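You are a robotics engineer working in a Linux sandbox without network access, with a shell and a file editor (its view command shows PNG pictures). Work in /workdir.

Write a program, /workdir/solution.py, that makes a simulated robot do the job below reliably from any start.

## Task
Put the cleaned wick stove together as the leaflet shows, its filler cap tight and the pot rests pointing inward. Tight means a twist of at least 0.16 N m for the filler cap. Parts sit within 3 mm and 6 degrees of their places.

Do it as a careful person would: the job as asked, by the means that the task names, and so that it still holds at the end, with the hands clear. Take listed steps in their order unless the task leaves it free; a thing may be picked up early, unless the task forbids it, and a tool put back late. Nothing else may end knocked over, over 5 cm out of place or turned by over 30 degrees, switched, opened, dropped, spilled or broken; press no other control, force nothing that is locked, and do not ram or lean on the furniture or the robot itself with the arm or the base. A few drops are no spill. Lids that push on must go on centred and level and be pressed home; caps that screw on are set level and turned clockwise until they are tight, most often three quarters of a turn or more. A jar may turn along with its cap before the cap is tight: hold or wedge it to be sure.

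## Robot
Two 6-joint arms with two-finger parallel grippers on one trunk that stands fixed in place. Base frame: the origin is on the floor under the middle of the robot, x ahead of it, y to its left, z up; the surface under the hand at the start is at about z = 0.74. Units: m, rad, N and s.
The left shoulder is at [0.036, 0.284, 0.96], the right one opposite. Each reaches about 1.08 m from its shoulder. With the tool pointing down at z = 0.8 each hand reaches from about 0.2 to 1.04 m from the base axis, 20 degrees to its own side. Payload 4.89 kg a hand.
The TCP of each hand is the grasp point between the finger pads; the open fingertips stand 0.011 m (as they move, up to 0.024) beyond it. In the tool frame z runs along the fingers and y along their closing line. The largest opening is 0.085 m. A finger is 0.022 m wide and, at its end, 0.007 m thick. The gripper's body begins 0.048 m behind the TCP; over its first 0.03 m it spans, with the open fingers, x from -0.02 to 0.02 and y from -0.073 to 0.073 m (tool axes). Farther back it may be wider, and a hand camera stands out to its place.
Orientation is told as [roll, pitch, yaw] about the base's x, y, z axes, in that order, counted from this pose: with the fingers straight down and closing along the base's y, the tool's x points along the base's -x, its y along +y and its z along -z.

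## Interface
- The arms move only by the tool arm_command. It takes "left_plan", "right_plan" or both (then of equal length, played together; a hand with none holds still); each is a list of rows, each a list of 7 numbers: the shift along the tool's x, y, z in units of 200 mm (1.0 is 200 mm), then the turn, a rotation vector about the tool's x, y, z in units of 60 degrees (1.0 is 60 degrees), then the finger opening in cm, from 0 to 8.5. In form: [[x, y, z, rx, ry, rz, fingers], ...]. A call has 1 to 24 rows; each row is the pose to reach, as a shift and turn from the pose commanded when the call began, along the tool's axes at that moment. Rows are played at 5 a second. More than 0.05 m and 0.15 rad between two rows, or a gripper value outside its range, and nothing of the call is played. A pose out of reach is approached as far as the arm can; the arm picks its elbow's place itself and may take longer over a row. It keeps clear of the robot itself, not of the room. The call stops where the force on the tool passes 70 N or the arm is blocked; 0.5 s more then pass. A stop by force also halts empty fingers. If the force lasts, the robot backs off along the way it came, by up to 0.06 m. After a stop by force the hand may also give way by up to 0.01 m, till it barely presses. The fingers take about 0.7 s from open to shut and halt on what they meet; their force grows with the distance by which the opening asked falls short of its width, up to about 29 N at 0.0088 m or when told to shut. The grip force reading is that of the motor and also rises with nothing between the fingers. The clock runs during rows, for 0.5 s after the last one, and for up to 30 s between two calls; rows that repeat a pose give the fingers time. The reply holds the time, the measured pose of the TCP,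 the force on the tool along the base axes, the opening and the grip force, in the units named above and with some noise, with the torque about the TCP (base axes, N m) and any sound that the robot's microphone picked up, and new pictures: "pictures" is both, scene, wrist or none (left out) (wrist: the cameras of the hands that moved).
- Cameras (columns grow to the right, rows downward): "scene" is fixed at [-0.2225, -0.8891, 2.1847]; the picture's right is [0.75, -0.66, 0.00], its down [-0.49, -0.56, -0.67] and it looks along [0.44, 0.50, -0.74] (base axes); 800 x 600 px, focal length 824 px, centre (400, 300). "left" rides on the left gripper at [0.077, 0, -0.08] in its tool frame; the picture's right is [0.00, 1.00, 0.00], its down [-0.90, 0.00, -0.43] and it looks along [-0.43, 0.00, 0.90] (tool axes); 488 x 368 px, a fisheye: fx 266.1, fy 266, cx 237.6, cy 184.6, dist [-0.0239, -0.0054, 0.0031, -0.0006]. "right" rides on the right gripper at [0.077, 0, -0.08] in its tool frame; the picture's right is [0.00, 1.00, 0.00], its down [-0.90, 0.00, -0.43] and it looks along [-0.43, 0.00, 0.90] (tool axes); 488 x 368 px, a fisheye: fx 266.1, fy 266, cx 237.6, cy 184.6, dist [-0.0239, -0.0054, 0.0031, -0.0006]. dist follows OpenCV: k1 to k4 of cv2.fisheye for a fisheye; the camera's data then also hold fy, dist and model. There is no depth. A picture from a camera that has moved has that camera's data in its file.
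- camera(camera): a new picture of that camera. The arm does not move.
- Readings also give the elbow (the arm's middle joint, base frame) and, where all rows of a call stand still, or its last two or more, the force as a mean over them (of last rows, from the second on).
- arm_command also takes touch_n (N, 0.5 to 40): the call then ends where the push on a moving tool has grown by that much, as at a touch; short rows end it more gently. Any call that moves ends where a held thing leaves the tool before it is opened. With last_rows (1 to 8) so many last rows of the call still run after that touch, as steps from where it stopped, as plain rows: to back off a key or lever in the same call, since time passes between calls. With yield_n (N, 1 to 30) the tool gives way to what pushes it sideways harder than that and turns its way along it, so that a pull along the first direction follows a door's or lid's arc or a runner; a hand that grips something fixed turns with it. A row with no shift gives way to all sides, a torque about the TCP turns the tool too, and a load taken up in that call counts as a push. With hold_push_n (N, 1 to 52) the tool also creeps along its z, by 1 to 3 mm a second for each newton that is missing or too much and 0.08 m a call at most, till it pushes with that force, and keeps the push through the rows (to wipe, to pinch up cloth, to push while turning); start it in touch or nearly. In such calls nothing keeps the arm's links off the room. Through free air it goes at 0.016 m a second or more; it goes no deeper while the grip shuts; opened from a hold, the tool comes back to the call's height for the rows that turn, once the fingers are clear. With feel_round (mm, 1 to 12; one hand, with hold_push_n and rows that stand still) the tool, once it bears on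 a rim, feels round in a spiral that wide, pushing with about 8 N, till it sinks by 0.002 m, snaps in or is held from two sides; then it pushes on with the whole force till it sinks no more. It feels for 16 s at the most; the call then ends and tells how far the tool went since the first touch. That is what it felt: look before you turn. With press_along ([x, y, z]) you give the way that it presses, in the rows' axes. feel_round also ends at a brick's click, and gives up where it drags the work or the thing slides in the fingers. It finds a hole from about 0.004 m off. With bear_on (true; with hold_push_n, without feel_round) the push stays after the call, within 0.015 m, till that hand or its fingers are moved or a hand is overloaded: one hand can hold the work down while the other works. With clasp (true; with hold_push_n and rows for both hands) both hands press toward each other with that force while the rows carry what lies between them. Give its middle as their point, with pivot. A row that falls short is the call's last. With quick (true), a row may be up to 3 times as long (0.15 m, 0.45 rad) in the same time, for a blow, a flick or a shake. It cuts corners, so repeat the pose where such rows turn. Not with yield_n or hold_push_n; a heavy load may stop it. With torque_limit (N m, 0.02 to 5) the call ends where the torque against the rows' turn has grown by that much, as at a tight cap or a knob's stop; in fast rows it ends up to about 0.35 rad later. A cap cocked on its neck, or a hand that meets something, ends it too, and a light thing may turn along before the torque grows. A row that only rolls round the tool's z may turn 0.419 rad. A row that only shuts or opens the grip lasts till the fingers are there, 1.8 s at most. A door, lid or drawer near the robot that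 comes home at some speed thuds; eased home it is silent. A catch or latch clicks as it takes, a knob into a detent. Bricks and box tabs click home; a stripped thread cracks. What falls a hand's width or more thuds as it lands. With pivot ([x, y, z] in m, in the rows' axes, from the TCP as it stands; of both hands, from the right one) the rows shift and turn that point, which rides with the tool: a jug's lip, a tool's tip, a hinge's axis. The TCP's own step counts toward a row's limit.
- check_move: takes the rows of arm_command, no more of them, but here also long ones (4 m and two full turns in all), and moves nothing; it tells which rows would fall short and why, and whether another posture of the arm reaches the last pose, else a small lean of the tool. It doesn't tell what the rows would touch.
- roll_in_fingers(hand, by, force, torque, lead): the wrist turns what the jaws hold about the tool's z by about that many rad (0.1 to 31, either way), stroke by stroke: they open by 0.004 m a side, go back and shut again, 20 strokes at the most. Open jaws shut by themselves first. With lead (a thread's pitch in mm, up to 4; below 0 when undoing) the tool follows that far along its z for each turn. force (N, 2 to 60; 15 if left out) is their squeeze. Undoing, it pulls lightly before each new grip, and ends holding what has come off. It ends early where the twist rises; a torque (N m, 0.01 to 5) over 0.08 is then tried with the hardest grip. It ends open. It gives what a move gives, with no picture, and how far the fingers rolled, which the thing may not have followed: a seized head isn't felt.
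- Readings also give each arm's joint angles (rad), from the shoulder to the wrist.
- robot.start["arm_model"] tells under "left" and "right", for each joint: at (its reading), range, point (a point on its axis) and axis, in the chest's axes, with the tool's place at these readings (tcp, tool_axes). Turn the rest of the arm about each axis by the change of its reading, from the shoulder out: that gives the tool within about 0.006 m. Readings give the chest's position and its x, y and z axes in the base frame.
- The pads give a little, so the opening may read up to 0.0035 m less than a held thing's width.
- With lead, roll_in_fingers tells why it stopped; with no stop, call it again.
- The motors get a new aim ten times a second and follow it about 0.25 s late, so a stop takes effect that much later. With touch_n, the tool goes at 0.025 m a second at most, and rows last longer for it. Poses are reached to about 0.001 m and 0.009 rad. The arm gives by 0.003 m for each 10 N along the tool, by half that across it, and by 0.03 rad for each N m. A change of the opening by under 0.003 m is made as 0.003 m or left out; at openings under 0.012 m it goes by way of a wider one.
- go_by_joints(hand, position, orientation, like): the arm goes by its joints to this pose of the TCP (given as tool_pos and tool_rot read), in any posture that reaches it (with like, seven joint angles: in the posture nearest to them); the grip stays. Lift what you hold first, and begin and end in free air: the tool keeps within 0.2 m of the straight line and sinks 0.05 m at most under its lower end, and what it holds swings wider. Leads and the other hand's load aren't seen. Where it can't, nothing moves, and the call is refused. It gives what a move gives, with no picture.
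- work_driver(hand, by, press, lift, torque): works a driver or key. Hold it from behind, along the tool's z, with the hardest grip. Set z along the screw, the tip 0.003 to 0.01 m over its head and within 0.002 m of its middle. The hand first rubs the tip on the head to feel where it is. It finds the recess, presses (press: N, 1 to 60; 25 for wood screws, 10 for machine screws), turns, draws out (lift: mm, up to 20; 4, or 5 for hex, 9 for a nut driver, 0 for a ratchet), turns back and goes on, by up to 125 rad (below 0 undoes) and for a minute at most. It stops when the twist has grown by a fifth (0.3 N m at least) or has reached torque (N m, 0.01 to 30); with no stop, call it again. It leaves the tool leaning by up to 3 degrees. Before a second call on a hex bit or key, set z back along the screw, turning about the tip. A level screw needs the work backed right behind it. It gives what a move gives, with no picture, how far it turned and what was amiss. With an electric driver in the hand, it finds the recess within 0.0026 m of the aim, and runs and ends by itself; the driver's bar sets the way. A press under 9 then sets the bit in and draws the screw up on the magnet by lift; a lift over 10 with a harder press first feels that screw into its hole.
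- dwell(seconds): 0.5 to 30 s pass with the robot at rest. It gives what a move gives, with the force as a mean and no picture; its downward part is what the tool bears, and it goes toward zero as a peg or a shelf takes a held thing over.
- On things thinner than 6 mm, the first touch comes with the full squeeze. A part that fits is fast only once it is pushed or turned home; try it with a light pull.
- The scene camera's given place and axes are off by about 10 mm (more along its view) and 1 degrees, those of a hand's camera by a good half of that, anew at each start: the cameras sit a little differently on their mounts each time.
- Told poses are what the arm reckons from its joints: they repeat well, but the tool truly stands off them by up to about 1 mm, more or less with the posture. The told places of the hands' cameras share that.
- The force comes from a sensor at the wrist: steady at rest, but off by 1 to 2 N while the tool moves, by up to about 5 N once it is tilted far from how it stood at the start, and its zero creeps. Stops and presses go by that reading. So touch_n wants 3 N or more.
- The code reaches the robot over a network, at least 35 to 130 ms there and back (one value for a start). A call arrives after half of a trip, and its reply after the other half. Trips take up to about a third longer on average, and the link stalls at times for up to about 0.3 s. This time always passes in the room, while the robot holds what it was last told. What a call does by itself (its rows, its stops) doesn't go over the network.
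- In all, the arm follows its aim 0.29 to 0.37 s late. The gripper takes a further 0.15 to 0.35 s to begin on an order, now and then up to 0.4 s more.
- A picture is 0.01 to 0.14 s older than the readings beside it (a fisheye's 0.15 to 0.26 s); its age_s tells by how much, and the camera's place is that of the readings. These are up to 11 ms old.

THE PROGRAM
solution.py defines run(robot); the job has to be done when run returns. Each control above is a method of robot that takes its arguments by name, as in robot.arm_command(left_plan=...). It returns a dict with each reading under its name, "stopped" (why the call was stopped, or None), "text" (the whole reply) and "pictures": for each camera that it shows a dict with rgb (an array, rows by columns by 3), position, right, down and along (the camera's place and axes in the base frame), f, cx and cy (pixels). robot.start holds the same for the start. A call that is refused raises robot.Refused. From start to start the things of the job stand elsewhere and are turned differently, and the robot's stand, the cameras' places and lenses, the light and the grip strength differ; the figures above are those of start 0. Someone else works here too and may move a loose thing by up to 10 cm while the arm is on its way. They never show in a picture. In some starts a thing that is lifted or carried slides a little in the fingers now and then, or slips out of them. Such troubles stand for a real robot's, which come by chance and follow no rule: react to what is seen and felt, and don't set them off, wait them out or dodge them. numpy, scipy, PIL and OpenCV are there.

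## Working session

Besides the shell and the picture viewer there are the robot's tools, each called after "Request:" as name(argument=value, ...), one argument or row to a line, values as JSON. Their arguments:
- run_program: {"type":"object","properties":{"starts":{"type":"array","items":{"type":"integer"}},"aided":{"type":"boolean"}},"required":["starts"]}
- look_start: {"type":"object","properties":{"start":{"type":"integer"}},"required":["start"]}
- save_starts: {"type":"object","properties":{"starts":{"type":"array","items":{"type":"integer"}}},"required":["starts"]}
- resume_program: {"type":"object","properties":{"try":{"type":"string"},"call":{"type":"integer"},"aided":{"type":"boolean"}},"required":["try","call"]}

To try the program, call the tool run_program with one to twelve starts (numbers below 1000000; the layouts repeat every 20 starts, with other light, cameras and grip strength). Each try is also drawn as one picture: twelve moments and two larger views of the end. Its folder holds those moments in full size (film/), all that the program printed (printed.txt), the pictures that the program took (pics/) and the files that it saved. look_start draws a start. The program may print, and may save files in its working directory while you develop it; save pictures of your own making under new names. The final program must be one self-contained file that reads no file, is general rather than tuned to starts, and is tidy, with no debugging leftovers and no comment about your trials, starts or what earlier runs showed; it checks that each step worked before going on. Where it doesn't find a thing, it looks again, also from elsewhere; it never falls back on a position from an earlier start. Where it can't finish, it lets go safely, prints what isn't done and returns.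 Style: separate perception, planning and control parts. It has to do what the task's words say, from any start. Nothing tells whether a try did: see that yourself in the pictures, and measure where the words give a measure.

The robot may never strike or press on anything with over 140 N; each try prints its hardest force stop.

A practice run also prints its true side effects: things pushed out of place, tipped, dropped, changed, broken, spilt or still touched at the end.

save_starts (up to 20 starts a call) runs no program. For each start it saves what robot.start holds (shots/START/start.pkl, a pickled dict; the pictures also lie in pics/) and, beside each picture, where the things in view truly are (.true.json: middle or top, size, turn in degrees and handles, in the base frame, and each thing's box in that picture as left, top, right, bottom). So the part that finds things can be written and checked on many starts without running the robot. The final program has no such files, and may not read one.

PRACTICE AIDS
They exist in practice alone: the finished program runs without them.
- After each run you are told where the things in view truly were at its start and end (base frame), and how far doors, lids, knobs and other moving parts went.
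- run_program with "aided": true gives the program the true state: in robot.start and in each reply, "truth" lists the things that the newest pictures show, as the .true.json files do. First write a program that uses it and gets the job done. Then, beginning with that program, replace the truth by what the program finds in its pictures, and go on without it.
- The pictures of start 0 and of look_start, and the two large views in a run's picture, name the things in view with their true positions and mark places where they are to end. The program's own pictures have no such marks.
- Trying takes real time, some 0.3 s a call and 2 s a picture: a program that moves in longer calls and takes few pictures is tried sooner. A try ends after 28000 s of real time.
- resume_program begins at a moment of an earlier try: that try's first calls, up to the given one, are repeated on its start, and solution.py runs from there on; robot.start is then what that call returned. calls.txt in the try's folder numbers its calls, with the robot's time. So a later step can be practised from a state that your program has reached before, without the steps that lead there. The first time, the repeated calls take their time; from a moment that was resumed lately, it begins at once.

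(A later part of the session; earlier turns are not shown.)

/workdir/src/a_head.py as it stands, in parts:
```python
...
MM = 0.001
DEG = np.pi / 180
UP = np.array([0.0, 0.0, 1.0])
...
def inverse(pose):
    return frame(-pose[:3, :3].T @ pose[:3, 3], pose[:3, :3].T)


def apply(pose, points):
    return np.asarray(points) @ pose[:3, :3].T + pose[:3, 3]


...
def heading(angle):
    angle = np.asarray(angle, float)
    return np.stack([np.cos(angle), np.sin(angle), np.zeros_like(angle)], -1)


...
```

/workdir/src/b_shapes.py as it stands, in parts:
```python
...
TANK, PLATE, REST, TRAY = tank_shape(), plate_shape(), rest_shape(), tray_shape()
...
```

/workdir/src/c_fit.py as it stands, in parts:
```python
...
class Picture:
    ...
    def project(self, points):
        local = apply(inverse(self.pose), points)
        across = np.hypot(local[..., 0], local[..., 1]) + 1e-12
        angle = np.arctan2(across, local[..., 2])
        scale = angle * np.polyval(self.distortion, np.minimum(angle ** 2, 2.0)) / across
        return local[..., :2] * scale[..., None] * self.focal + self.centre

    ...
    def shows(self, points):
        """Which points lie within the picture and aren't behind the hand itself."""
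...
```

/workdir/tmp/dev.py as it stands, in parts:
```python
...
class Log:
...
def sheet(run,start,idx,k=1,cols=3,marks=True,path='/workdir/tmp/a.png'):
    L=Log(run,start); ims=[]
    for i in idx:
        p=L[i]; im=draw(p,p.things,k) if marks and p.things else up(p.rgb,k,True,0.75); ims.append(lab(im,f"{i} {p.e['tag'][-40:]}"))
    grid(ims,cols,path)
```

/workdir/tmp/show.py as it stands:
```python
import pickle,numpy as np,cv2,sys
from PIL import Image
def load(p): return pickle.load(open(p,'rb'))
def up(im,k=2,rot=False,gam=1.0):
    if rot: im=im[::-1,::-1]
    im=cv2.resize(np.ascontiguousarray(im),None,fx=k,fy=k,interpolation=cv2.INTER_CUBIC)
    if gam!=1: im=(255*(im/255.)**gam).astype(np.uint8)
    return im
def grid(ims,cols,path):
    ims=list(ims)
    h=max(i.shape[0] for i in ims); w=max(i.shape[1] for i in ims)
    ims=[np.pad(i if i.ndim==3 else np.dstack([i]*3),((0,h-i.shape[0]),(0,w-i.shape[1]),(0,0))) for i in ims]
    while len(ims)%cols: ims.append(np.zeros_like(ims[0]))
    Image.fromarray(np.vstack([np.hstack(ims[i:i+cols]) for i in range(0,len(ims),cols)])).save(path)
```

```bash
cd /workdir; cat src/d_search.py src/d_world.py src/e_a_paths.py src/e_b_plan.py
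```

```text
def pairs(vectors):
    """The six different products of a vector's components."""
    return vectors[..., [0, 1, 2, 0, 0, 1]] * vectors[..., [0, 1, 2, 1, 2, 2]]


def grain(picture):
    """For each pixel: which directions in space would run along its edge, how much its colour
    stands out from the ground around, and whether it shows the room at all."""
    dx, dy = (cv2.Sobel(picture.colour, cv2.CV_32F, *order, scale=1 / 8) for order in ((1, 0), (0, 1)))
    xx, yy, xy = (cv2.GaussianBlur((a * b).sum(2), (0, 0), 1.4) for a, b in ((dx, dx), (dy, dy), (dx, dy)))
    strength = np.hypot(xx - yy, 2 * xy) / (xx + yy + 0.016 ** 2)
    angle = np.arctan2(2 * xy, xx - yy)[..., None] / 2
    rays = picture.rays(np.dstack(np.meshgrid(*map(np.arange, picture.size))))
    along = unit(np.gradient(rays, axis=0) * np.cos(angle) - np.gradient(rays, axis=1) * np.sin(angle))
    clear = picture.shows(picture.eye + 0.3 * rays.reshape(-1, 3)).reshape(strength.shape)
    tensor = (pairs(along) - pairs(np.cross(rays, along))) * [1, 1, 1, 2, 2, 2] * (strength * clear)[..., None]
    ground = cv2.medianBlur((picture.colour * 250).astype(np.uint8), 45) / 250
    spot = np.minimum(np.linalg.norm(picture.colour - ground, axis=2) / 0.2, 1)
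    return np.dstack([tensor, spot * clear, clear]).astype(np.float32)


class Search:
    """Finds things anywhere in a patch of the table by the edges on which several pictures agree."""

    CELL = 3 * MM
    BORDER = 70

    def __init__(self, pictures, low, high):
        self.pictures, self.grains = pictures, [grain(picture) for picture in pictures]
        self.low = np.array(low[:2])
        self.count = ((np.array(high[:2]) - self.low) / self.CELL).astype(int)
        cells = np.dstack(np.meshgrid(*(np.arange(-self.BORDER, n + self.BORDER) for n in self.count), indexing="ij"))
        self.places = self.low + cells * self.CELL
        self.levels = {}

    def _level(self, index):
        if index not in self.levels:
            points = np.dstack([self.places, np.full(self.places.shape[:2], index * self.CELL)])
            total = sum(picture.sample(picture.project(points), image)
                        for picture, image in zip(self.pictures, self.grains))
            self.levels[index] = np.moveaxis(total[..., :-1] / (total[..., -1:] + 0.7), 2, 0).copy()
        return self.levels[index]

    def _mean(self, points, weights):
        """The weighted channels at the points, as their mean for each place to which they may be shifted."""
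        total = np.zeros(self.count, np.float32)
        for (i, j, k), row in zip(np.round(points / self.CELL).astype(int) + [self.BORDER, self.BORDER, 0], weights):
            level = self._level(k)[:, i:i + self.count[0], j:j + self.count[1]]
            for channel in np.flatnonzero(np.abs(row) > 0.05):
                total += np.float32(row[channel]) * level[channel]
        return total / len(points)

    def _scores(self, shape, axes, height):
        pose = frame(UP * height, axes)
        seen = np.flatnonzero(~shape.hides(shape.points, axes.T @ [-0.1, 0.0, 0.4], -0.3 * MM))
        seen = seen[np.linspace(0, len(seen) - 1, min(len(seen), 64)).astype(int)]
        scores = self._mean(apply(pose, shape.points[seen]), pairs(shape.tangents[seen] @ axes.T))
        if len(shape.core):
            scores *= 0.2 + self._mean(apply(pose, shape.core), [np.eye(7)[6]] * len(shape.core))
        return scores

    def guesses(self, shape, stances, others, count):
        """The likeliest poses that leave room for the other things; a stance is a pair of axes and height."""
        best, chosen = np.full(self.count, -1, np.float32), np.zeros(self.count, int)
        for index, stance in enumerate(stances):
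            scores = self._scores(shape, *stance)
            chosen[scores > best] = index
            best = np.maximum(best, scores)
        peaks = np.argwhere(best == cv2.dilate(best, np.ones((5, 5))))
        found = []
        for cell in sorted(map(tuple, peaks), key=lambda cell: -best[cell])[:30 * count]:
            axes, height = stances[chosen[cell]]
            thing = Thing(shape, frame(np.r_[self.low + np.array(cell) * self.CELL, height], axes))
            if len(found) < count and not thing.overlaps(others):
                found.append(thing)
        return found


    def find(self, shape, stances, others):
        """The best matching thing of that shape and its agreement with the pictures."""
        level = all(axes[2, 2] > 0.999 for axes, _ in stances)
        loose = freedom(5 * MM, 3 * MM, 0 if level else 6 * DEG, 6 * DEG if shape.period or not level else 0)
        things = self.guesses(shape, stances, others, 16 if len(shape.core) else 5)
        rated = []
        for keep, reaches in ((3, (4, 2)), (1, (4, 3, 2, 1.5, 1.5))):
            for thing in things:
                if keep == 1 and shape in (TANK, PLATE):
                    spin(thing, self.pictures, others)
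                fit({thing: loose}, self.pictures, others, reaches)
            rated = [(thing, agreement(thing, self.pictures, others)) for thing in things if not thing.overlaps(others)]
            rated = sorted(rated, key=lambda pair: -pair[1])[:keep]
            things = [thing for thing, rating in rated if rating > 0.6 * rated[0][1]]
        return rated[0] if rated else (None, 0.0)


def standing(shape, heights):
    """The stances of a shape on its foot; the nearly round ones are searched at a single yaw."""
    yaws = np.arange(0, shape.period, 0.007 / shape.radius) if shape in (REST, TRAY) else [0.0]
    return [(turn(UP * yaw), height) for yaw in yaws for height in heights]


def calibrate(mount, pictures, sightings):
    """Finds a camera's mount and the tank from where the tank seems to stand in each of several pictures."""
    clearest, best = max(sightings, key=lambda sighting: sighting[1])
    trusted = [(picture, tank) for picture, (tank, rating) in zip(pictures, sightings) if rating > 0.75 * best]
    rows = np.vstack([np.c_[np.eye(3), -picture.told[:3, :3]] for picture, _ in trusted])
    seeming = np.concatenate([tank.position for _, tank in trusted])
    solution = np.linalg.solve(rows.T @ rows + np.diag([0, 0, 0, 1, 1, 1]) * 0.02, rows.T @ seeming)
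    tank, mount.pose = Thing(TANK, upright(solution[:3], yaw_of(clearest.pose))), shifted(mount.pose, solution[3:])
    fit({tank: freedom(10 * MM, 10 * MM, 0, 3 * DEG)}, pictures, (), (8, 6, 5, 4, 3, 2, 1.5, 1.5, 1.5), mount)
    return tank


class World:
    """What is known of the things on the table."""

    STOCK = [PLATE, SHIELD, LARGE, SMALL, TRAY, TRAY, SPREADER, CAP, REST, REST, REST]
    LOW, HIGH = np.array([0.22, -0.62]), np.array([0.92, 0.72])
    PLAUSIBLE, SURE = 0.42, 0.56

    def __init__(self):
        self.things, self.tank, self.table = [], None, 0.74

    def loose(self, shape):
        return [thing for thing in self.things if thing.shape is shape and not thing.carrier]

    def seated(self, shape):
        return [thing for thing in self.things if thing.shape is shape and isinstance(thing.carrier, Thing)]

    def missing(self):
        shapes = list(self.STOCK)
        for thing in self.things:
            if thing.shape in shapes:
                shapes.remove(thing.shape)
        return shapes

    def sight_tank(self, picture, low=LOW, high=HIGH):
        """Where the bare tank seems to stand in one picture, whose camera may not be calibrated yet."""
        return Search([picture], low, high).find(TANK, standing(TANK, self.table + np.array([-0.01, 0, 0.01])), [])

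    def set_tank(self, tank):
        if not self.tank:
            self.tank = tank
            self.things.append(tank)
        self.tank.pose, self.table = tank.pose, tank.position[2]

    def rating(self, thing, pictures):
        return agreement(thing, pictures, self.things)

    def refine(self, freedoms, pictures, reaches=(6, 4, 3, 2, 1.5, 1.5)):
        fit(freedoms, pictures, self.things, reaches)

    def confirm(self, thing, pictures, looseness):
        """Refits a thing where it's believed to be; gives how well that matches, and keeps it if it does."""
        before = thing.pose
        self.refine({thing: looseness}, pictures)
        rating = self.rating(thing, pictures)
        if rating < self.PLAUSIBLE:
            thing.pose = before
        return rating

    def follow_tank(self, pictures):
        """Keeps up with the tank and all that sits on it, which may have been shifted."""
        tank, looseness = self.tank, freedom(4 * MM, MM, 0, 2 * DEG)
        rating = self.confirm(tank, pictures, looseness)
        if rating < self.SURE:
            before = tank.pose
            lead = next((thing for shape in (PLATE, SHIELD, LARGE) for thing in self.seated(shape)), tank)
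            search = Search(pictures, tank.position - 0.15, tank.position + 0.15)
            found, _ = search.find(lead.shape, [(lead.pose[:3, :3], lead.position[2])],
                                   [thing for thing in self.things if isinstance(thing.carrier, Arm)])
            if found:
                tank.pose = shifted(tank.pose, (found.position - lead.position) * [1, 1, 0])
                spin(tank, pictures, self.things)
                self.refine({tank: looseness}, pictures, (8, 6, 4, 3, 2, 1.5, 1.5))
            if self.rating(tank, pictures) < max(rating + 0.03, self.PLAUSIBLE):
                tank.pose = before
        return self.rating(tank, pictures) >= self.PLAUSIBLE

    def follow_tank_if_seen(self, pictures):
        return evidence(self.tank, pictures, self.things)[0] < 250 or self.follow_tank(pictures)

    def follow_held(self, part, pictures, looseness):
        """Refits a held part, which may have slid down in the fingers."""
        start, tries = part.pose, []
        for slide in (0, 5 * MM, 10 * MM):
            part.pose = shifted(start, -UP * slide)
            self.refine({part: looseness}, pictures, (8, 6, 4, 3, 2, 1.5, 1.5))
            tries.append((self.rating(part, pictures), part.pose))
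            if tries[-1][0] >= self.SURE:
                break
        rating, part.pose = max(tries, key=lambda pair: pair[0])
        return rating >= self.PLAUSIBLE

    def forget_moved(self, pictures):
        """Drops the loose things that should show well in the pictures but don't; tells if there were any."""
        gone = []
        for thing in self.things:
            if thing is not self.tank and not thing.carrier:
                if evidence(thing, pictures, self.things)[0] > 0.4 * len(thing.shape.points):
                    if self.confirm(thing, pictures, freedom(3 * MM, MM, DEG, 2 * DEG * bool(thing.shape.period))) < self.PLAUSIBLE:
                        gone.append(thing)
        self.things = [thing for thing in self.things if thing not in gone]
        return bool(gone)

    def find_missing(self, pictures, low=LOW, high=HIGH):
        search = Search(pictures, np.maximum(low, self.LOW), np.minimum(high, self.HIGH))
        for shape in self.missing():
            thing, rating = search.find(shape, standing(shape, [self.table + 2 * MM * (shape is not TRAY)]), self.things)
            if rating >= self.PLAUSIBLE:
                self.things.append(thing)


# ======================================================================================
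# Planning: hand poses and paths
# ======================================================================================

DOWN = frame(axes=np.diag([-1.0, 1.0, -1.0]))
SHOULDERS = {"left": np.array([0.036, 0.284]), "right": np.array([0.036, -0.284])}
CAMERA_PLACE = np.array([0.077, 0.0, -0.08])
CAMERA_AXIS = np.array([-0.43, 0.0, 0.90])
WRIST_RANGE = 3.05


def hand_down(position, yaw=0.0):
    return upright(position, yaw) @ DOWN


def lean_and_yaw(tool):
    """Splits a tool's orientation into a turn about the vertical and a lean that follows it."""
    along = -tool[:3, 2]
    lean = unit(np.cross(UP, along)) * np.arccos(np.clip(along[2], -1, 1))
    return lean, yaw_of(frame(axes=turn(-lean)) @ tool @ DOWN)


def bearing(side, tool):
    x, y = tool[:2, 3] - SHOULDERS[side]
    return np.arctan2(y, x)


def wrist_angle(side, tool):
    """About where the last joint stands for this pose."""
    return wrapped(lean_and_yaw(tool)[1] - bearing(side, tool))


def straight_path(side, start, goal, pace, turn_pace):
    """Poses on the line from start to goal; the wrist turns the way that stays within its range."""
    (lean, yaw), (last_lean, _) = lean_and_yaw(start), lean_and_yaw(goal)
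    swing = wrist_angle(side, goal) + bearing(side, goal) - wrist_angle(side, start) - bearing(side, start)
    shift, bend = goal[:3, 3] - start[:3, 3], last_lean - lean
    count = int(max(np.linalg.norm(shift) / pace, (abs(swing) + np.linalg.norm(bend)) / turn_pace)) + 1
    return [frame(start[:3, 3] + k * shift, turn(lean + k * bend) @ turn(UP * (yaw + k * swing))) @ DOWN
            for k in np.arange(1, count + 1) / count]


def view_of(point, distance, yaw=0.0, pitch=0.0):
    """The tool pose whose camera looks at the point from that distance."""
    axes = turn(UP * yaw) @ turn([0, pitch, 0]) @ DOWN[:3, :3]
    return frame(point - axes @ (CAMERA_PLACE + distance * CAMERA_AXIS), axes)


# ======================================================================================
# Planning: the steps, their grips and their seats
# ======================================================================================

def grip_at(place, yaw, tips, width):
    """A tool pose in a part's frame that puts the fingertips at that height once they hold it; sizes in mm."""
    return hand_down(np.array([place[0], place[1], tips]) * MM + UP * finger_reach(width * MM), yaw)


class Step:
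    """One step of the leaflet; sizes in mm.

    The part goes to one of the seats on its base and meets its guide `entry` above it. The fingers
    come at it `opening` wide, hold it at `width` and let go of it at `release`.
    """

    def __init__(self, shape, base, seats, entry, grips, opening, width, release):
        self.shape, self.base = shape, base
        self.seats = [upright(np.array(place) * MM, yaw) for place, yaw in seats]
        self.grips = [grip_at(place, yaw, tips, width) for place, yaw, tips in grips]
        self.entry, self.opening, self.width, self.release = (v * MM for v in (entry, opening, width, release))


def around_axis(tips):
    return [((0, 0), yaw, tips) for yaw in np.arange(0, 360, 15) * DEG]


def along_radius(radius, tips, angles=range(0, 360, 15)):
    return [(radius * heading(angle * DEG), (angle + side) * DEG, tips) for angle in angles for side in (-90, 90)]


def on_axis(height, yaws=(0,)):
    return [((0, 0, height), yaw * DEG) for yaw in yaws]


PEG_ANGLES = (60, 180, 300)
CAP_TRAVEL = 5.2 * MM
LEAFLET = [
    Step(CAP, TANK, [((*NECK, 77.2), 0)], 7, around_axis(2), 50, 34, 42),
    Step(SMALL, TANK, on_axis(109.7), 9.5, around_axis(48), 75, 57, 68),
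    Step(LARGE, TANK, on_axis(109.7), 7.5, along_radius(45.3, 62), 22, 4.3, 8),
    Step(SPREADER, TANK, on_axis(183), 7, around_axis(12), 36, 16, 28),
    Step(SHIELD, TANK, on_axis(109.7), 7.5, along_radius(64.2, 60), 22, 4.3, 8),
    Step(PLATE, TANK, on_axis(192, (0, 120, 240)), 13, along_radius(79.7, 3.3, PEG_ANGLES), 52, 38, 48),
] + 3 * [Step(REST, PLATE, [(73.5 * heading(angle * DEG) + 3 * UP, angle * DEG) for angle in PEG_ANGLES], 13,
              [((0, 0), 0, 8), ((0, 0), np.pi, 8)], 30, 14, 26)]


def hand_points(opening):
    """Points all over the fingers, the gripper and its camera, in the tool frame."""
    points = []
    for body in hand_bodies(opening) + [Box((19, -24, -115), (104, 24, -64))]:
        ticks = [np.linspace(low, high, int((high - low) / 0.008) + 2) for low, high in zip(body.low, body.high)]
        grid = np.array(list(itertools.product(*ticks)))
        points.append(grid[body.distance(grid) > -0.1 * MM])
    return np.vstack(points)


def clearance(points, obstacles):
    """The least distance between the points and the things near them."""
    low, high = points.min(0)[:2], points.max(0)[:2]
    near = [thing for thing in obstacles
            if np.linalg.norm(thing.position[:2] - np.clip(thing.position[:2], low, high)) < thing.shape.radius + 0.1]
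    return min([thing.distance(points).min() for thing in near], default=1.0)


def strain(side, tool):
    """How awkward a pose is for an arm; infinite where it's out of reach."""
    wrist, stretch = abs(wrist_angle(side, tool)), np.linalg.norm(tool[:2, 3] - SHOULDERS[side])
    across = -tool[1, 3] * np.sign(SHOULDERS[side][1])
    if wrist > WRIST_RANGE - 0.12 or not 0.22 < stretch < 0.93 or across > 0.3:
        return np.inf
    return 0.1 * wrist ** 2 + 3 * max(across, 0) + 6 * max(stretch - 0.7, 0)


def seat_error(step, seat, pose):
    """How far a part lies off a seat: sideways, in height, and in angle."""
    local = inverse(seat) @ pose
    yaw = abs(wrapped(yaw_of(local), step.shape.period)) if step.shape.period else 0.0
    return np.hypot(*local[:2, 3]), local[2, 3], max(tilt_of(local), yaw)


def free_seats(step, base, scene):
    taken = [thing for thing in scene if thing.shape is step.shape and thing.carrier is base]
    return [seat for seat in step.seats
            if all(np.linalg.norm(thing.local[:3, 3] - seat[:3, 3]) > 0.02 for thing in taken)]


class Transfer:
    """A way to do a step: which hand takes which part by which grip, and where on the base it leaves it."""

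    def __init__(self, side, part, grip, seat, cost):
        self.side, self.part, self.grip, self.seat, self.cost = side, part, grip, seat, cost


def plan_transfer(step, parts, base, scene, misses):
    """The easiest transfer of one of the parts, or None; misses are tool poses that didn't work."""
    hand, transfers = hand_points(step.opening), []
    for part, grip in itertools.product(parts, step.grips):
        tool = part.pose @ grip
        if tilt_of(tool @ DOWN) > 40 * DEG:
            continue
        points = apply(tool, hand)
        room = clearance(np.vstack([points, points + UP * 0.04]), [thing for thing in scene if thing is not part])
        if room < -4 * MM:
            continue
        cost = 4 * np.exp(-room / 0.005) + 5 * sum(
            np.linalg.norm(offset(miss, tool) * [40, 40, 40, 2, 2, 2]) < 1 for miss in misses)
        seats = free_seats(step, base, scene)
        if not step.shape.period:
            seats = [seats[0] @ upright((0, 0, 0), flip - lean_and_yaw(grip)[1]) for flip in (0, np.pi)]
        for side, seat in itertools.product(SHOULDERS, seats):
            effort = strain(side, tool) + strain(side, base.pose @ seat @ grip)
            transfers.append(Transfer(side, part, grip, seat, cost + effort))
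    return min((transfer for transfer in transfers if np.isfinite(transfer.cost)),
               key=lambda transfer: transfer.cost, default=None)


def plan_spot(side, part, hold, near, table, scene):
    """A free place on the table, near the given one, where a held part can be stood: the tool's pose there."""
    others, points = [thing for thing in scene if thing is not part], hand_points(0.06)
    places = [np.array([x, y, table]) for x in np.arange(0.33, 0.6, 0.03) for y in np.arange(-0.4, 0.6, 0.03)]
    for place in sorted(places, key=lambda place: np.linalg.norm(place[:2] - near[:2])):
        pose = upright(place, yaw_of(part.pose))
        tool = pose @ inverse(hold)
        on_tray = any(np.all(np.abs(apply(inverse(thing.pose), place))[:2] < (0.135, 0.15))
                      for thing in others if thing.shape is TRAY)
        taken = np.vstack([apply(pose, part.shape.points), apply(tool, points)])
        if not on_tray and np.isfinite(strain(side, tool)) and clearance(taken, others) > 0.025:
            return tool
    return None
```

```bash
cd /workdir; cat src/f_arm.py src/g_job.py
```

```text
# ======================================================================================
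# Control: one arm
# ======================================================================================

class Setback(Exception):
    """Something didn't go as planned; the step has to be taken up again."""


class Arm:
    """One arm with its gripper and its camera."""

    MAX_ROWS = 24

    def __init__(self, robot, side):
        self.robot, self.side = robot, side
        self.mount = Mount()
        self._read(robot.start)
        self.asked = min(self.opening, 0.085)

    def _read(self, reply):
        self.reply = reply
        axes = Rotation.from_euler("xyz", reply[self.side + "_tool_rot"]).as_matrix()
        self.pose = frame(reply[self.side + "_tool_pos"], axes) @ DOWN
        self.opening = reply[self.side + "_grip_width"]
        self.force = np.array(reply.get(self.side + "_mean force", reply[self.side + "_wrist_force"]))
        self.torque = np.array(reply[self.side + "_ft_torque"])
        return reply["stopped"]

    @property
    def position(self):
        return self.pose[:3, 3]

    @property
    def yaw(self):
        return lean_and_yaw(self.pose)[1]

    def _row(self, pose):
        step = offset(np.eye(4), inverse(self.pose) @ pose)
        return [float(v) for v in (*step[:3] / 0.2, *step[3:] / (60 * DEG), self.asked * 100)]

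    def _play(self, poses, **options):
        plan = {self.side + "_plan": [self._row(pose) for pose in poses]}
        try:
            stopped = self._read(self.robot.arm_command(**plan, **options))
        except self.robot.Refused as refusal:
            raise Setback(f"the {self.side} arm refused a move: {refusal}")
        if stopped and "left the tool" in stopped:
            raise Setback("the part slipped out of the fingers")
        return stopped

    def move(self, *goals, pace=0.04, turn_pace=0.13, hold=0, **options):
        """Goes through the goals on straight lines, pace metres a row; gives the reason of a stop, or None."""
        poses, start = [], self.pose
        for goal in goals:
            poses += straight_path(self.side, start, goal, pace, turn_pace)
            start = goal
        poses += [start] * hold
        for first in range(0, len(poses), self.MAX_ROWS):
            stopped = self._play(poses[first:first + self.MAX_ROWS], **options)
            if stopped:
                return stopped
        return None

    def go(self, *goals, **options):
        """A move through free air, which has to arrive."""
        stopped = self.move(*goals, hold=2, **options)
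        error = offset(self.pose, goals[-1])
        if stopped or np.linalg.norm(error[:3]) > 0.01 or np.linalg.norm(error[3:]) > 0.06:
            raise Setback(f"the {self.side} hand didn't get where it should: {stopped or 'out of reach'}")

    def settle(self, goal):
        """Takes out what small error a move has left."""
        for _ in range(3):
            if np.linalg.norm(offset(self.pose, goal) * [1, 1, 0.5, 0.05, 0.05, 0.1]) < 0.4 * MM:
                break
            self.go(goal)

    def feel(self, goal, force, pace=0.005):
        """Goes slowly toward the goal till it touches something; gives how much of the way is left."""
        stopped = self.move(goal, pace=pace, hold=1, touch_n=force)
        return np.linalg.norm(self.position - goal[:3, 3]) if stopped else 0.0

    def set_fingers(self, opening):
        self.asked = opening
        self._play([self.pose] * 3)

    def holds(self, width):
        return abs(self.opening - width) < min(3 * MM, width / 2)

    def picture(self):
        data = self.robot.camera(camera=self.side)["pictures"][self.side]
        return Picture(data, self.mount, self.pose, self.opening)


# ======================================================================================
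# Control: the job
# ======================================================================================

class Assembler:
    """Works through the leaflet; looks before each move that matters and checks each result."""

    ATTEMPTS = 6
    CRUISE = 0.245
    TIGHT = 0.28

    def __init__(self, robot):
        self.arms = {side: Arm(robot, side) for side in SHOULDERS}
        self.world = World()
        self.active = None
        self.misses = []

    # ---- moving about ----

    def load(self, arm):
        return next((thing for thing in self.world.things if thing.carrier is arm), None)

    def aloft(self, arm, tool):
        """The pose right above the given one at which the hand and its load pass over everything."""
        points = apply(tool, hand_points(arm.opening))
        if self.load(arm):
            points = np.vstack([points, apply(tool @ self.load(arm).local, self.load(arm).shape.points)])
        return shifted(tool, UP * max(self.world.table + self.CRUISE - points[:, 2].min(), 0))

    def travel(self, arm, goal):
        """Goes up, over everything, and ends aloft at or above the goal."""
        if self.active not in (None, arm):
            self.park(self.active)
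        self.active = arm
        arm.go(self.aloft(arm, arm.pose), self.aloft(arm, goal))

    def park(self, arm):
        y = 0.45 * np.sign(SHOULDERS[arm.side][1])
        arm.go(self.aloft(arm, arm.pose), hand_down([0.36, y, self.world.table + 0.38]))
        self.active = None

    # ---- looking ----

    def look_from(self, arm, tool):
        self.travel(arm, tool)
        return arm.picture()

    def overview(self, x, y, yaw=0.0, side=None):
        """A picture of the table around a place, by the given or the nearer hand."""
        arm = self.arms[side or ("left" if y > self.world.tank.position[1] else "right")]
        arm.asked = 0.085
        place = [np.clip(x, 0.35, 0.72), np.clip(y, -0.5, 0.6), self.world.table + 0.31]
        return self.look_from(arm, hand_down(place, yaw))

    def find_tank(self, arm):
        for x, y in ((0.6, 0.05), (0.5, -0.1), (0.6, 0.2), (0.7, -0.1), (0.45, 0.15)):
            tank, rating = self.world.sight_tank(self.overview(x, y, side=arm.side))
            if rating >= World.PLAUSIBLE:
                return tank
        raise Setback("the tank isn't to be seen")

    def calibrate_camera(self, arm):
        """Looks at the bare tank from all round to learn how the camera sits."""
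        tank = self.world.tank or self.find_tank(arm)
        arm.mount.pose, pictures, sightings = np.eye(4), [], []
        for yaw, pitch in ((0, 0), (0, 25), (60, 0), (-40, -20), (-70, 0), (-130, 0)):
            yaw *= np.sign(SHOULDERS[arm.side][1])
            pictures.append(self.look_from(arm, view_of(tank.position + UP * 0.125, 0.26, yaw * DEG, pitch * DEG)))
            sightings.append(self.world.sight_tank(pictures[-1], tank.position - 0.15, tank.position + 0.15))
            if sightings[-1][1] >= World.SURE:
                tank = sightings[-1][0]
        if max(rating for _, rating in sightings) < World.SURE:
            self.world.set_tank(self.find_tank(arm))
            raise Setback("the tank was lost from sight")
        self.world.set_tank(calibrate(arm.mount, pictures, sightings))
        if np.sort([self.world.rating(self.world.tank, [picture]) for picture in pictures])[0] < World.PLAUSIBLE:
            raise Setback("the views of the tank don't agree")

    def survey(self, side):
        """Looks over one side of the tank and notes the things there."""
        sign, middle = np.sign(SHOULDERS[side][1]), self.world.tank.position[1]
        pictures = [self.overview(x, middle + sign * y, side=side)
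                    for x, y in ((0.68, 0.16), (0.68, 0.36), (0.5, 0.36), (0.5, 0.16))]
        self.world.follow_tank(pictures)
        self.world.forget_moved(pictures)
        edges = np.sort([middle - sign * 0.12, sign])
        self.world.find_missing(pictures, (0, edges[0]), (1, edges[1]))

    def look_around(self, place, yaw=0.0):
        """Takes stock anew around a place where something has changed."""
        side = "left" if place[1] > self.world.tank.position[1] else "right"
        pictures = [self.overview(place[0] + x, place[1] + y, yaw, side) for x, y in ((0.08, 0), (-0.03, 0.09), (-0.03, -0.09))]
        self.world.follow_tank(pictures)
        self.world.forget_moved(pictures)
        self.world.find_missing(pictures, place[:2] - 0.28, place[:2] + 0.28)

    def seek(self, shape):
        """Makes sure that a loose part of that shape is known."""
        for side in SHOULDERS:
            if not self.world.loose(shape):
                self.survey(side)
        if not self.world.loose(shape):
            raise Setback(f"the {shape.name} isn't to be seen")

    # ---- handling ----

    def pick(self, arm, step, part, grip):
        world = self.world
        arm.asked = step.opening
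        picture = self.look_from(arm, part.pose @ grip)
        if world.forget_moved([picture]) or not world.follow_tank_if_seen([picture]):
            raise Setback("something has been moved")
        for height in (0.05, 0.0):
            tool = part.pose @ grip
            if arm.feel(nudged(tool, np.r_[tool[:3, 2] * -height, 0, 0, 0]), 5) > 2.5 * MM:
                self.misses.append(tool)
                raise Setback(f"something is in the way to the {step.shape.name}")
            if height:
                if world.confirm(part, [arm.picture()], freedom(3 * MM, MM, DEG, 2 * DEG * bool(part.shape.period))) < World.PLAUSIBLE:
                    raise Setback(f"the {step.shape.name} isn't where it was")
                arm.go(part.pose @ grip @ frame((0, 0, -height)))
        arm.set_fingers(0)
        if not arm.holds(step.width):
            self.misses.append(tool)
            raise Setback(f"the fingers didn't get the {step.shape.name}")
        part.ride(arm)
        if arm.feel(shifted(arm.pose, UP * 0.02), 9) > 5 * MM:
            raise Setback(f"the {step.shape.name} doesn't come free")
        self.check_hold(arm, step, part, [arm.picture()])

    def check_hold(self, arm, step, part, pictures):
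        """Measures how the part lies in the fingers, where it may have slid."""
        looseness = freedom(3 * MM, 5 * MM, 4 * DEG, 3 * DEG * bool(part.shape.period))
        if not arm.holds(step.width) or not self.world.follow_held(part, pictures, looseness):
            raise Setback(f"the {step.shape.name} isn't held as it should be")

    def look_at_work(self, arm, step, part, base):
        """Measures the held part and its base in one picture."""
        pictures = [arm.picture()]
        self.check_hold(arm, step, part, pictures)
        if step.shape is PLATE:
            found = self.world.rating(base, pictures) >= 0.3
        else:
            found = self.world.follow_tank(pictures)
            self.world.refine({base: freedom(MM, MM, 0.2 * DEG * (base.shape is PLATE), 0.5 * DEG)}, pictures, (2, 1.5, 1.5))
        if not found:
            raise Setback("the tank isn't where it was")

    def set_on(self, arm, step, part, base, seat):
        """Brings the held part over its seat and lowers it by feel till it sits."""
        def tool_at(height, aside=np.zeros(3)):
            return shifted(base.pose @ seat, UP * height + aside) @ inverse(part.local)

        self.travel(arm, tool_at(0))
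        self.look_at_work(arm, step, part, base)
        self.travel(arm, tool_at(0))
        if arm.feel(tool_at(step.entry + 0.012), 5):
            self.check_hold(arm, step, part, [arm.picture()])
        self.look_at_work(arm, step, part, base)
        for aside in [np.zeros(3)] * 2 + list(1.3 * MM * heading(np.array([0, 3, 1, 4, 2, 5]) * 60 * DEG)):
            arm.go(tool_at(step.entry + 3 * MM, aside))
            arm.settle(tool_at(step.entry + 3 * MM, aside))
            arm.feel(tool_at(-5 * MM, aside), 4, pace=0.002)
            self.look_at_work(arm, step, part, base)
            _, gap, _ = seat_error(step, base.pose @ seat, part.pose)
            if gap < 0.45 * step.entry:
                return
            arm.go(shifted(arm.pose, UP * (step.entry + 6 * MM - gap)))
            self.look_at_work(arm, step, part, base)
        raise Setback(f"the {step.shape.name} doesn't go onto its seat")

    def tighten(self, arm, step):
        """Screws the cap down stroke by stroke, in a swing that keeps the fingers off the burner."""
        swing, front, centre, zero = 35 * DEG, arm.yaw, arm.position - UP * MM, 0.0
        for _ in range(40):
            end = nudged(arm.pose, np.r_[0, 0, 0, UP * wrapped(front - swing - arm.yaw)])
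            if arm.move(end, turn_pace=0.1, hold=2, torque_limit=0.12, hold_push_n=3):
                twists = []
                while wrapped(arm.yaw - front) > -swing and len(twists) < 16:
                    arm.move(nudged(arm.pose, np.r_[0, 0, 0, UP * -0.04]), turn_pace=0.021, hold=2)
                    twists.append(arm.torque[2] - zero)
                    if len(twists) >= 2 and np.mean(twists[-2:]) >= self.TIGHT:
                        return
                if len(twists) == 16 and np.mean(twists[-8:]) >= 0.2:
                    return
            arm.set_fingers(step.release)
            arm.go(hand_down(centre, front + swing), turn_pace=0.3)
            zero, rest = 0.7 * zero + 0.3 * arm.torque[2], arm.force
            arm.set_fingers(0)
            if not arm.holds(step.width):
                raise Setback("the cap has left the neck")
            centre = centre + (arm.position - centre + (arm.force - rest) * 0.15 * MM) * [0.4, 0.4, 0]
        raise Setback("the cap doesn't get tight")

    def let_go(self, arm, opening):
        if self.load(arm):
            self.load(arm).ride(None)
        arm.set_fingers(opening)
        arm.go(arm.pose @ frame((0, 0, -0.05)), pace=0.008)

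    def check_seated(self, arm, step, part, base, seat):
        pictures = [arm.picture()]
        looseness = freedom(2 * MM, 3 * MM, 3 * DEG, 2 * DEG * bool(part.shape.period))
        freedoms = {part: looseness} if step.shape is PLATE else {part: looseness, base: freedom(MM, MM, 0, 0.5 * DEG)}
        self.world.refine(freedoms, pictures)
        aside, gap, angle = seat_error(step, base.pose @ seat, part.pose)
        note("seated", step.shape.name, aside * 1000, gap * 1000, angle / DEG, self.world.rating(part, pictures))
        if self.world.rating(part, pictures) < World.PLAUSIBLE or aside > 3 * MM or abs(gap) > 3 * MM or angle > 5 * DEG:
            raise Setback(f"the {step.shape.name} doesn't sit right")
        part.ride(base)

    def measure_stack(self, arm, tool):
        """Measures the tank, and each part on it, from where the plate is going to hide them."""
        pictures = [self.look_from(arm, tool)]
        if not self.world.follow_tank(pictures):
            raise Setback("the tank isn't where it was")
        pictures.append(self.look_from(arm, shifted(arm.pose, UP * 0.04)))
        self.world.refine({thing: freedom(MM, MM, 0, DEG * bool(thing.shape.period))
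                           for thing in riders(self.world.tank, self.world.things)}, pictures, (3, 2, 1.5, 1.5))

    def do_step(self, step):
        world = self.world
        base = world.tank if step.base is TANK else world.seated(step.base)[0]
        self.seek(step.shape)
        transfer = plan_transfer(step, world.loose(step.shape), base, world.things, self.misses)
        if not transfer:
            raise Setback(f"there's no way to take the {step.shape.name}")
        arm, part, seat = self.arms[transfer.side], transfer.part, transfer.seat
        note("plan", step.shape.name, arm.side, pv(part.pose @ transfer.grip @ DOWN), transfer.cost)
        if step.shape is PLATE:
            arm.asked = 0.085
            self.measure_stack(arm, base.pose @ seat @ transfer.grip)
        self.pick(arm, step, part, transfer.grip)
        self.set_on(arm, step, part, base, seat)
        if step.shape is CAP:
            self.tighten(arm, step)
            seat = shifted(seat, -UP * CAP_TRAVEL)
            part.pose = base.pose @ seat
        self.let_go(arm, step.release)
        self.check_seated(arm, step, part, base, seat)

    # ---- recovering ----

    def empty_hand(self, step):
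        """Stands what the working hand still holds on a free place, and frees the hand."""
        arm = self.active
        part = arm and self.load(arm)
        if part and not arm.holds(step.width):
            self.world.things.remove(part)
        elif part:
            spot = plan_spot(arm.side, part, part.local, arm.position, self.world.table, self.world.things)
            self.travel(arm, spot)
            arm.feel(shifted(spot, -UP * 0.01), 4)
            self.let_go(arm, step.opening)
        elif arm and arm.asked == 0:
            self.let_go(arm, step.opening)

    def persist(self, action, recover):
        """Tries the action till it works; tells whether it did."""
        for attempt in range(self.ATTEMPTS):
            try:
                if attempt:
                    recover(attempt)
                action()
                return True
            except Setback as setback:
                print(f"Setback: {setback}.")
        return False

    def regroup(self, step, attempt):
        place = self.active.position if self.active else self.world.tank.position
        self.empty_hand(step)
        self.look_around(place, (0, 0.5, -0.5)[(attempt - 1) % 3])

    def prepare(self, side):
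        self.calibrate_camera(self.arms[side])
        self.survey(side)

    def assemble(self):
        """Gives the steps that aren't done."""
        for arm in self.arms.values():
            self.park(arm)
        for side in SHOULDERS:
            if not self.persist(lambda: self.prepare(side), lambda attempt: None):
                return LEAFLET
        for index, step in enumerate(LEAFLET):
            self.misses = []
            if not self.persist(lambda: self.do_step(step), lambda attempt: self.regroup(step, attempt)):
                self.persist(lambda: self.empty_hand(step), lambda attempt: None)
                return LEAFLET[index:]
        return []


def run(robot):
    assembler = Assembler(robot)
    undone = assembler.assemble()
    if assembler.active:
        assembler.persist(lambda: assembler.park(assembler.active), lambda attempt: None)
    print("Not done: " + ", ".join(step.shape.name for step in undone) if undone else "The stove is put together.")
```

```bash
cd /workdir; sed -n 100,400p runs/015_start0/notes.txt | grep -v "rate confirm \(heat\|large\|small\|flame\|pot\|tray\|top\)" | cut -c1-170 | tail -70; python3 -c "
exec(open('tmp/dev.py').read())
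sheet(15,0,[24,25],k=2,cols=2)
"
```

```text
 277.6 c125 p42 SETBACK the tank isn't where it was
 294.3 c129 p42    stop right [420.4  -9.9 764.6  -0.2  -0.6  -0. ] w 33.50 F [ 1.   0.  -0.5] Tz -0.01 stopped in row 4 (right hand): the force on the tool changed by as
 306.1 c137 p45       rate confirm stove tank [612.1 -13.8 740.5  -0.   -0.    0.2] 0.71
 306.1 c137 p45       rate follow_tank stove tank [612.1 -13.8 740.5  -0.   -0.    0.2] 0.71
 306.1 c137 p45       rate confirm filler cap [419.7 -10.8 740.    0.2   0.1 -15.1] 0.73
 306.1 c137 p45 plan filler cap right [419.8 -10.9 764.5   0.3   0.1  14.9] 0.04
 311.5 c139 p46       rate confirm filler cap [419.9 -10.4 740.    0.2   0.1 -15.1] 0.53
 320.7 c142 p47       rate confirm filler cap [420.2 -10.1 740.2   0.3  -0.  -15.1] 0.62
 328.8 c147 p48       rate follow_held filler cap [419.9 -10.4 760.2  -0.1   0.1 -15.1] 0.68
 331.8 c149 p49       rate follow_held filler cap [510.7 -14.1 986.    0.   -0.1 -29.6] 0.63
 331.8 c149 p49       rate confirm stove tank [611.8 -13.6 740.7  -0.   -0.    0.3] 0.82
 331.8 c149 p49       rate follow_tank stove tank [611.8 -13.6 740.7  -0.   -0.    0.3] 0.82
 341.1 c153 p50       rate follow_held filler cap [510.9 -14.3 836.7   0.2  -0.2 -30.1] 0.69
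 341.1 c153 p50       rate confirm stove tank [612.6 -13.7 740.8  -0.   -0.    0.2] 0.45
 341.1 c153 p50       rate follow_tank stove tank [510.3 131.3 740.4  -0.   -0.  -62.9] 0.27
 341.1 c153 p50       rate follow_tank stove tank [612.6 -13.7 740.8  -0.   -0.    0.2] 0.45
 350.6 c158 p50    stop right [510.7 -13.7 841.1   0.3   0.2   0.1] w 34.00 F [ 0.  -1.   1.3] Tz 0.02 stopped in row 8 (right hand): the force on the tool changed by as 
 350.6 c159 p51       rate follow_held filler cap [511.2 -13.9 817.1   0.1   0.4 -29.6] 0.66
 350.6 c159 p51       rate confirm stove tank [612.6 -13.7 740.9  -0.   -0.    0.2] 0.00
 350.6 c159 p51       rate follow_tank stove tank [495.  113.9 741.1  -0.    0.  159.2] 0.38
 350.6 c159 p51       rate follow_tank stove tank [612.6 -13.7 740.9  -0.   -0.    0.2] 0.00
 350.6 c159 p51 SETBACK the tank isn't where it was
 367.6 c163 p51    stop right [419.5  -9.3 764.9   0.3   0.    0.1] w 34.00 F [ 0.7 -0.3  0.2] Tz 0.01 stopped in row 4 (right hand): the force on the tool changed by as 
 384.9 c172 p54       rate confirm stove tank [606.4 -14.1 741.1  -0.   -0.    0.1] 0.68
 384.9 c172 p54       rate follow_tank stove tank [606.4 -14.1 741.1  -0.   -0.    0.1] 0.68
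 384.9 c172 p54       rate confirm filler cap [419.1  -9.7 740.8   0.2   0.1 -29.6] 0.80
 384.9 c172 p54   found tray [611.1 262.1 742.3   0.   -0.    2. ] 0.50
 384.9 c172 p54 plan filler cap right [419.2  -9.8 765.2   0.2   0.1  15.4] 0.04
 395.3 c175 p55       rate confirm filler cap [420.4  -9.6 740.7   0.1   0.2 -29.6] 0.67
 395.3 c175 p55       rate confirm stove tank [607.7 -13.8 741.   -0.   -0.    0.1] 0.79
 395.3 c175 p55       rate follow_tank stove tank [607.7 -13.8 741.   -0.   -0.    0.1] 0.79
 405.0 c178 p56       rate confirm filler cap [420.5  -9.6 740.7   0.2   0.1 -29.6] 0.62
 413.1 c183 p57       rate follow_held filler cap [420.7  -9.9 759.7  -0.3  -0.1 -29.6] 0.67
 416.1 c185 p58       rate follow_held filler cap [506.3 -14.  986.1  -0.   -0.3 -44.8] 0.69
 416.1 c185 p58       rate confirm stove tank [607.4 -13.8 741.   -0.   -0.    0.2] 0.80
 416.1 c185 p58       rate follow_tank stove tank [607.4 -13.8 741.   -0.   -0.    0.2] 0.80
 425.4 c189 p59       rate follow_held filler cap [506.2 -14.4 837.7  -0.1   0.3 -44.7] 0.67
 425.4 c189 p59       rate confirm stove tank [607.4 -14.  741.   -0.   -0.    0. ] 0.48
 425.4 c189 p59       rate follow_tank stove tank [509.1 131.7 740.9  -0.    0.  177. ] 0.30
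 425.4 c189 p59       rate follow_tank stove tank [607.4 -14.  741.   -0.   -0.    0. ] 0.48
 435.1 c194 p59    stop right [506.2 -14.5 842.6   0.5  -0.3   0. ] w 33.50 F [ 0.4 -0.3  0.6] Tz 0.01 stopped in row 8 (right hand): the force on the tool changed by as 
 435.1 c195 p60       rate follow_held filler cap [506.4 -14.7 816.9   0.4   0.4 -44.7] 0.63
 435.1 c195 p60       rate confirm stove tank [607.4 -14.  741.   -0.   -0.    0. ] 0.00
 435.1 c195 p60       rate follow_tank stove tank [492.4 113.9 741.    0.   -0.  -66. ] 0.38
 435.1 c195 p60       rate follow_tank stove tank [607.4 -14.  741.   -0.   -0.    0. ] 0.00
 435.1 c195 p60 SETBACK the tank isn't where it was
 451.8 c199 p60    stop right [419.5  -8.9 765.9   0.   -0.6   0.2] w 33.50 F [ 0.  -0.6  0. ] Tz -0.01 stopped in row 4 (right hand): the force on the tool changed by as
 463.7 c207 p63       rate confirm stove tank [600.8 -14.1 740.3  -0.   -0.    0.1] 0.77
 463.7 c207 p63       rate follow_tank stove tank [600.8 -14.1 740.3  -0.   -0.    0.1] 0.77
 463.7 c207 p63       rate confirm filler cap [419.3  -9.5 740.2   0.   -0.  -44.5] 0.85
 463.7 c207 p63 plan filler cap right [419.3  -9.5 764.7   0.   -0.   15.5] 0.04
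 468.2 c209 p64       rate confirm filler cap [419.9  -9.2 740.2   0.   -0.  -44.5] 0.64
 468.2 c209 p64       rate confirm stove tank [601.1 -13.9 740.6  -0.   -0.    0.1] 0.79
 468.2 c209 p64       rate follow_tank stove tank [601.1 -13.9 740.6  -0.   -0.    0.1] 0.79
 477.5 c212 p65       rate confirm filler cap [419.4  -9.3 740.2   0.2  -0.1 -44.5] 0.61
 485.4 c217 p66       rate follow_held filler cap [420.3  -9.6 759.5  -0.    0.4 -44.5] 0.67
 488.4 c219 p67       rate follow_held filler cap [499.4 -14.1 985.8   0.2   0.6 -59.9] 0.62
 488.4 c219 p67       rate confirm stove tank [600.6 -14.1 740.7  -0.   -0.    0.1] 0.80
 488.4 c219 p67       rate follow_tank stove tank [600.6 -14.1 740.7  -0.   -0.    0.1] 0.80
 497.8 c223 p68       rate follow_held filler cap [500.4 -14.9 837.4   0.1  -1.  -59.8] 0.73
 497.8 c223 p68       rate confirm stove tank [600.8 -14.1 740.8  -0.   -0.    0. ] 0.54
 497.8 c223 p68       rate follow_tank stove tank [506.9 131.8 740.7  -0.    0.  179.9] 0.23
 497.8 c223 p68       rate follow_tank stove tank [600.8 -14.1 740.8  -0.   -0.    0. ] 0.54
 507.4 c228 p68    stop right [499.4 -13.7 841.7  -0.2  -0.5  -0.3] w 34.00 F [ 0.5 -0.6  0.5] Tz -0.01 stopped in row 8 (right hand): the force on the tool changed by as
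 507.4 c229 p69       rate follow_held filler cap [499.7 -13.9 817.3   0.3   0.5 -60.4] 0.62
 507.4 c229 p69       rate confirm stove tank [600.8 -14.1 740.8  -0.   -0.    0. ] 0.00
 507.4 c229 p69       rate follow_tank stove tank [488.3 115.8 740.7  -0.    0.  156. ] 0.36
 507.4 c229 p69       rate follow_tank stove tank [600.8 -14.1 740.8  -0.   -0.    0. ] 0.00
 507.4 c229 p69 SETBACK the tank isn't where it was
 523.8 c233 p69    stop right [419.4  -9.5 765.5  -0.6  -0.9  -0.3] w 34.00 F [ 0.1 -1.2  0.2] Tz -0.01 stopped in row 4 (right hand): the force on the tool changed by as
```

View /workdir/tmp/a.png

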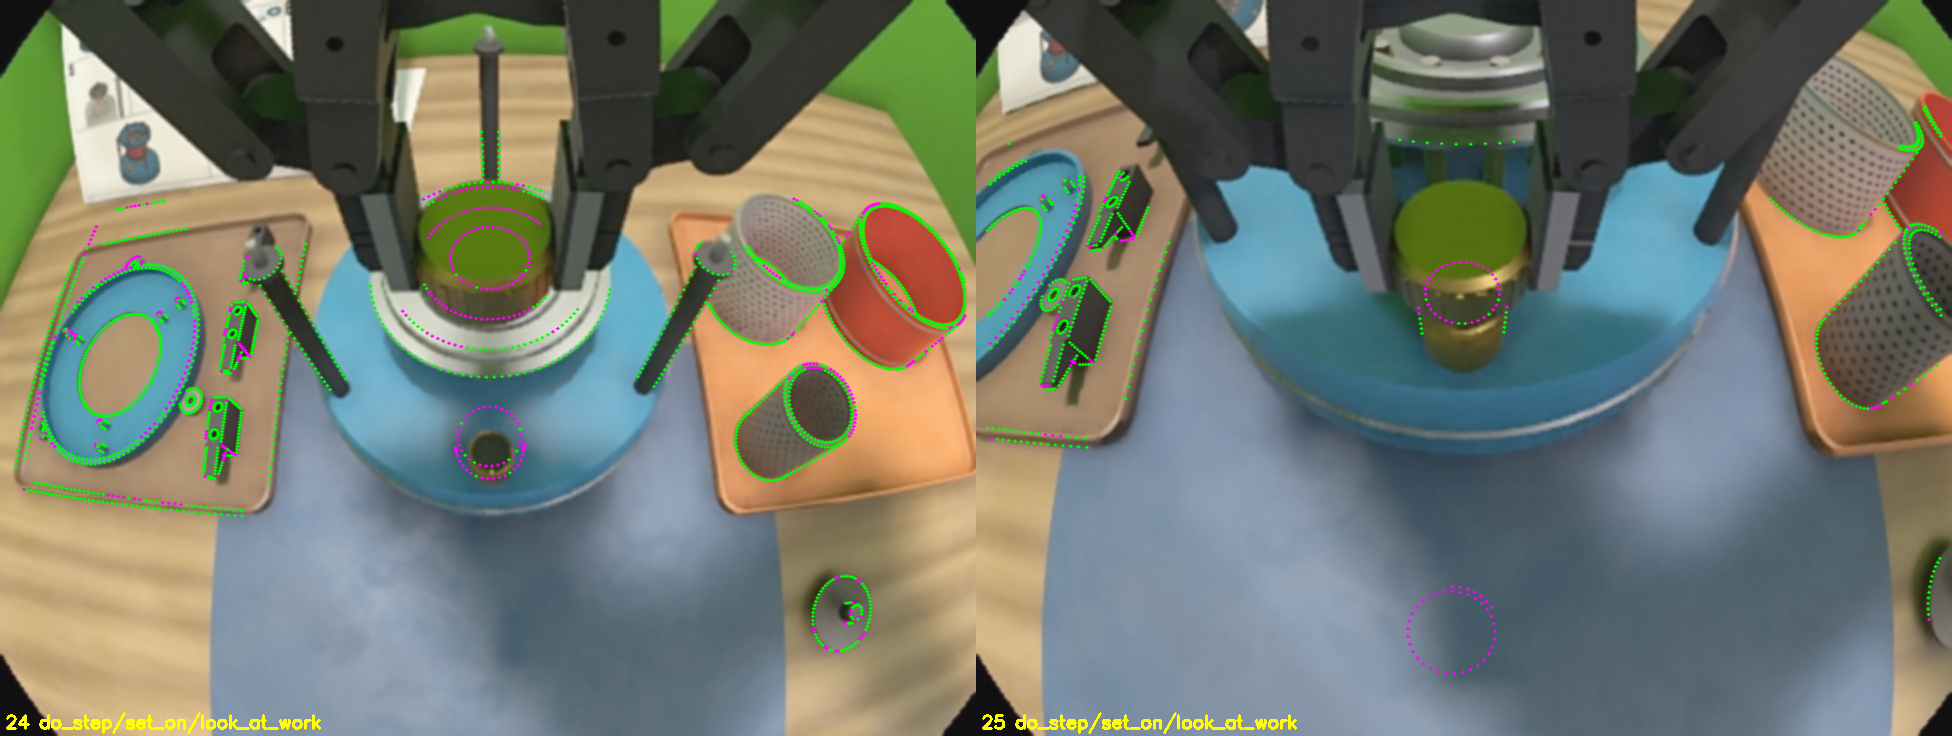

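```bash
cd /workdir; cat > tmp/t_seam.py <<'E'
exec(open('tmp/dev.py').read())
L=Log(15,0)
pics=[]
for i in range(11,len(L)):
    p=L[i]
    t=[t for t in p.things if t.shape is TANK]
    if t and i>=17: pics.append((p,t[0]))
rs=np.arange(100,126,0.5); zs=np.arange(0,66,0.5)
H=np.zeros((len(zs),len(rs))); N=np.zeros_like(H)
for p,t in pics:
    g=np.sqrt(sum((cv2.Sobel(p.colour,cv2.CV_32F,*o,scale=1/8)**2).sum(2) for o in((1,0),(0,1))))
    eye=apply(inverse(t.pose),p.eye); b=np.arctan2(eye[1],eye[0])
    for a in b+np.arange(-75,76,5)*DEG:
        P=(rs[None,:,None]*heading(a)+zs[:,None,None]*UP)*MM
        W=apply(t.pose,P); ok=p.shows(W.reshape(-1,3)).reshape(H.shape)
        n=heading(a); face=((eye-P)@n>0)
        v=cv2.remap(g,*np.moveaxis(p.project(W).astype(np.float32),2,0),cv2.INTER_LINEAR)
        H+=np.minimum(v,0.04)*ok*face; N+=ok*face
H/=N+20
im=cv2.applyColorMap((255*H/H.max()).astype(np.uint8),cv2.COLORMAP_JET)[::-1]
im=cv2.resize(im,None,fx=6,fy=6,interpolation=cv2.INTER_NEAREST)
cv2.imwrite('tmp/a.png',im)
pk=np.argwhere((H==cv2.dilate(H,np.ones((5,5)))))
for z,r in sorted(map(tuple,pk),key=lambda c:-H[c])[:12]: print(rs[r],zs[z],H[z,r],N[z,r])
E
python3 tmp/t_seam.py; python3 -c "
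exec(open('tmp/dev.py').read())
sheet(15,0,[1,2,50,51],k=2,cols=2,marks=False,path='tmp/b.png')
"
```

```text
122.5 31.5 0.037520866202970175 809.0
122.0 30.0 0.03751854613988193 811.0
125.0 28.5 0.03541362059731866 811.0
125.5 30.5 0.03538986412969684 811.0
119.0 59.0 0.03394883364650068 782.0
122.5 1.5 0.0336592062967244 847.0
110.0 14.0 0.022507074813728958 885.0
107.5 1.0 0.021835610658930457 901.0
103.0 8.0 0.02012431181264841 929.0
101.5 5.5 0.02003733184508655 937.0
104.5 38.5 0.017585259163119506 854.0
101.0 31.0 0.017211482549433818 903.0
```

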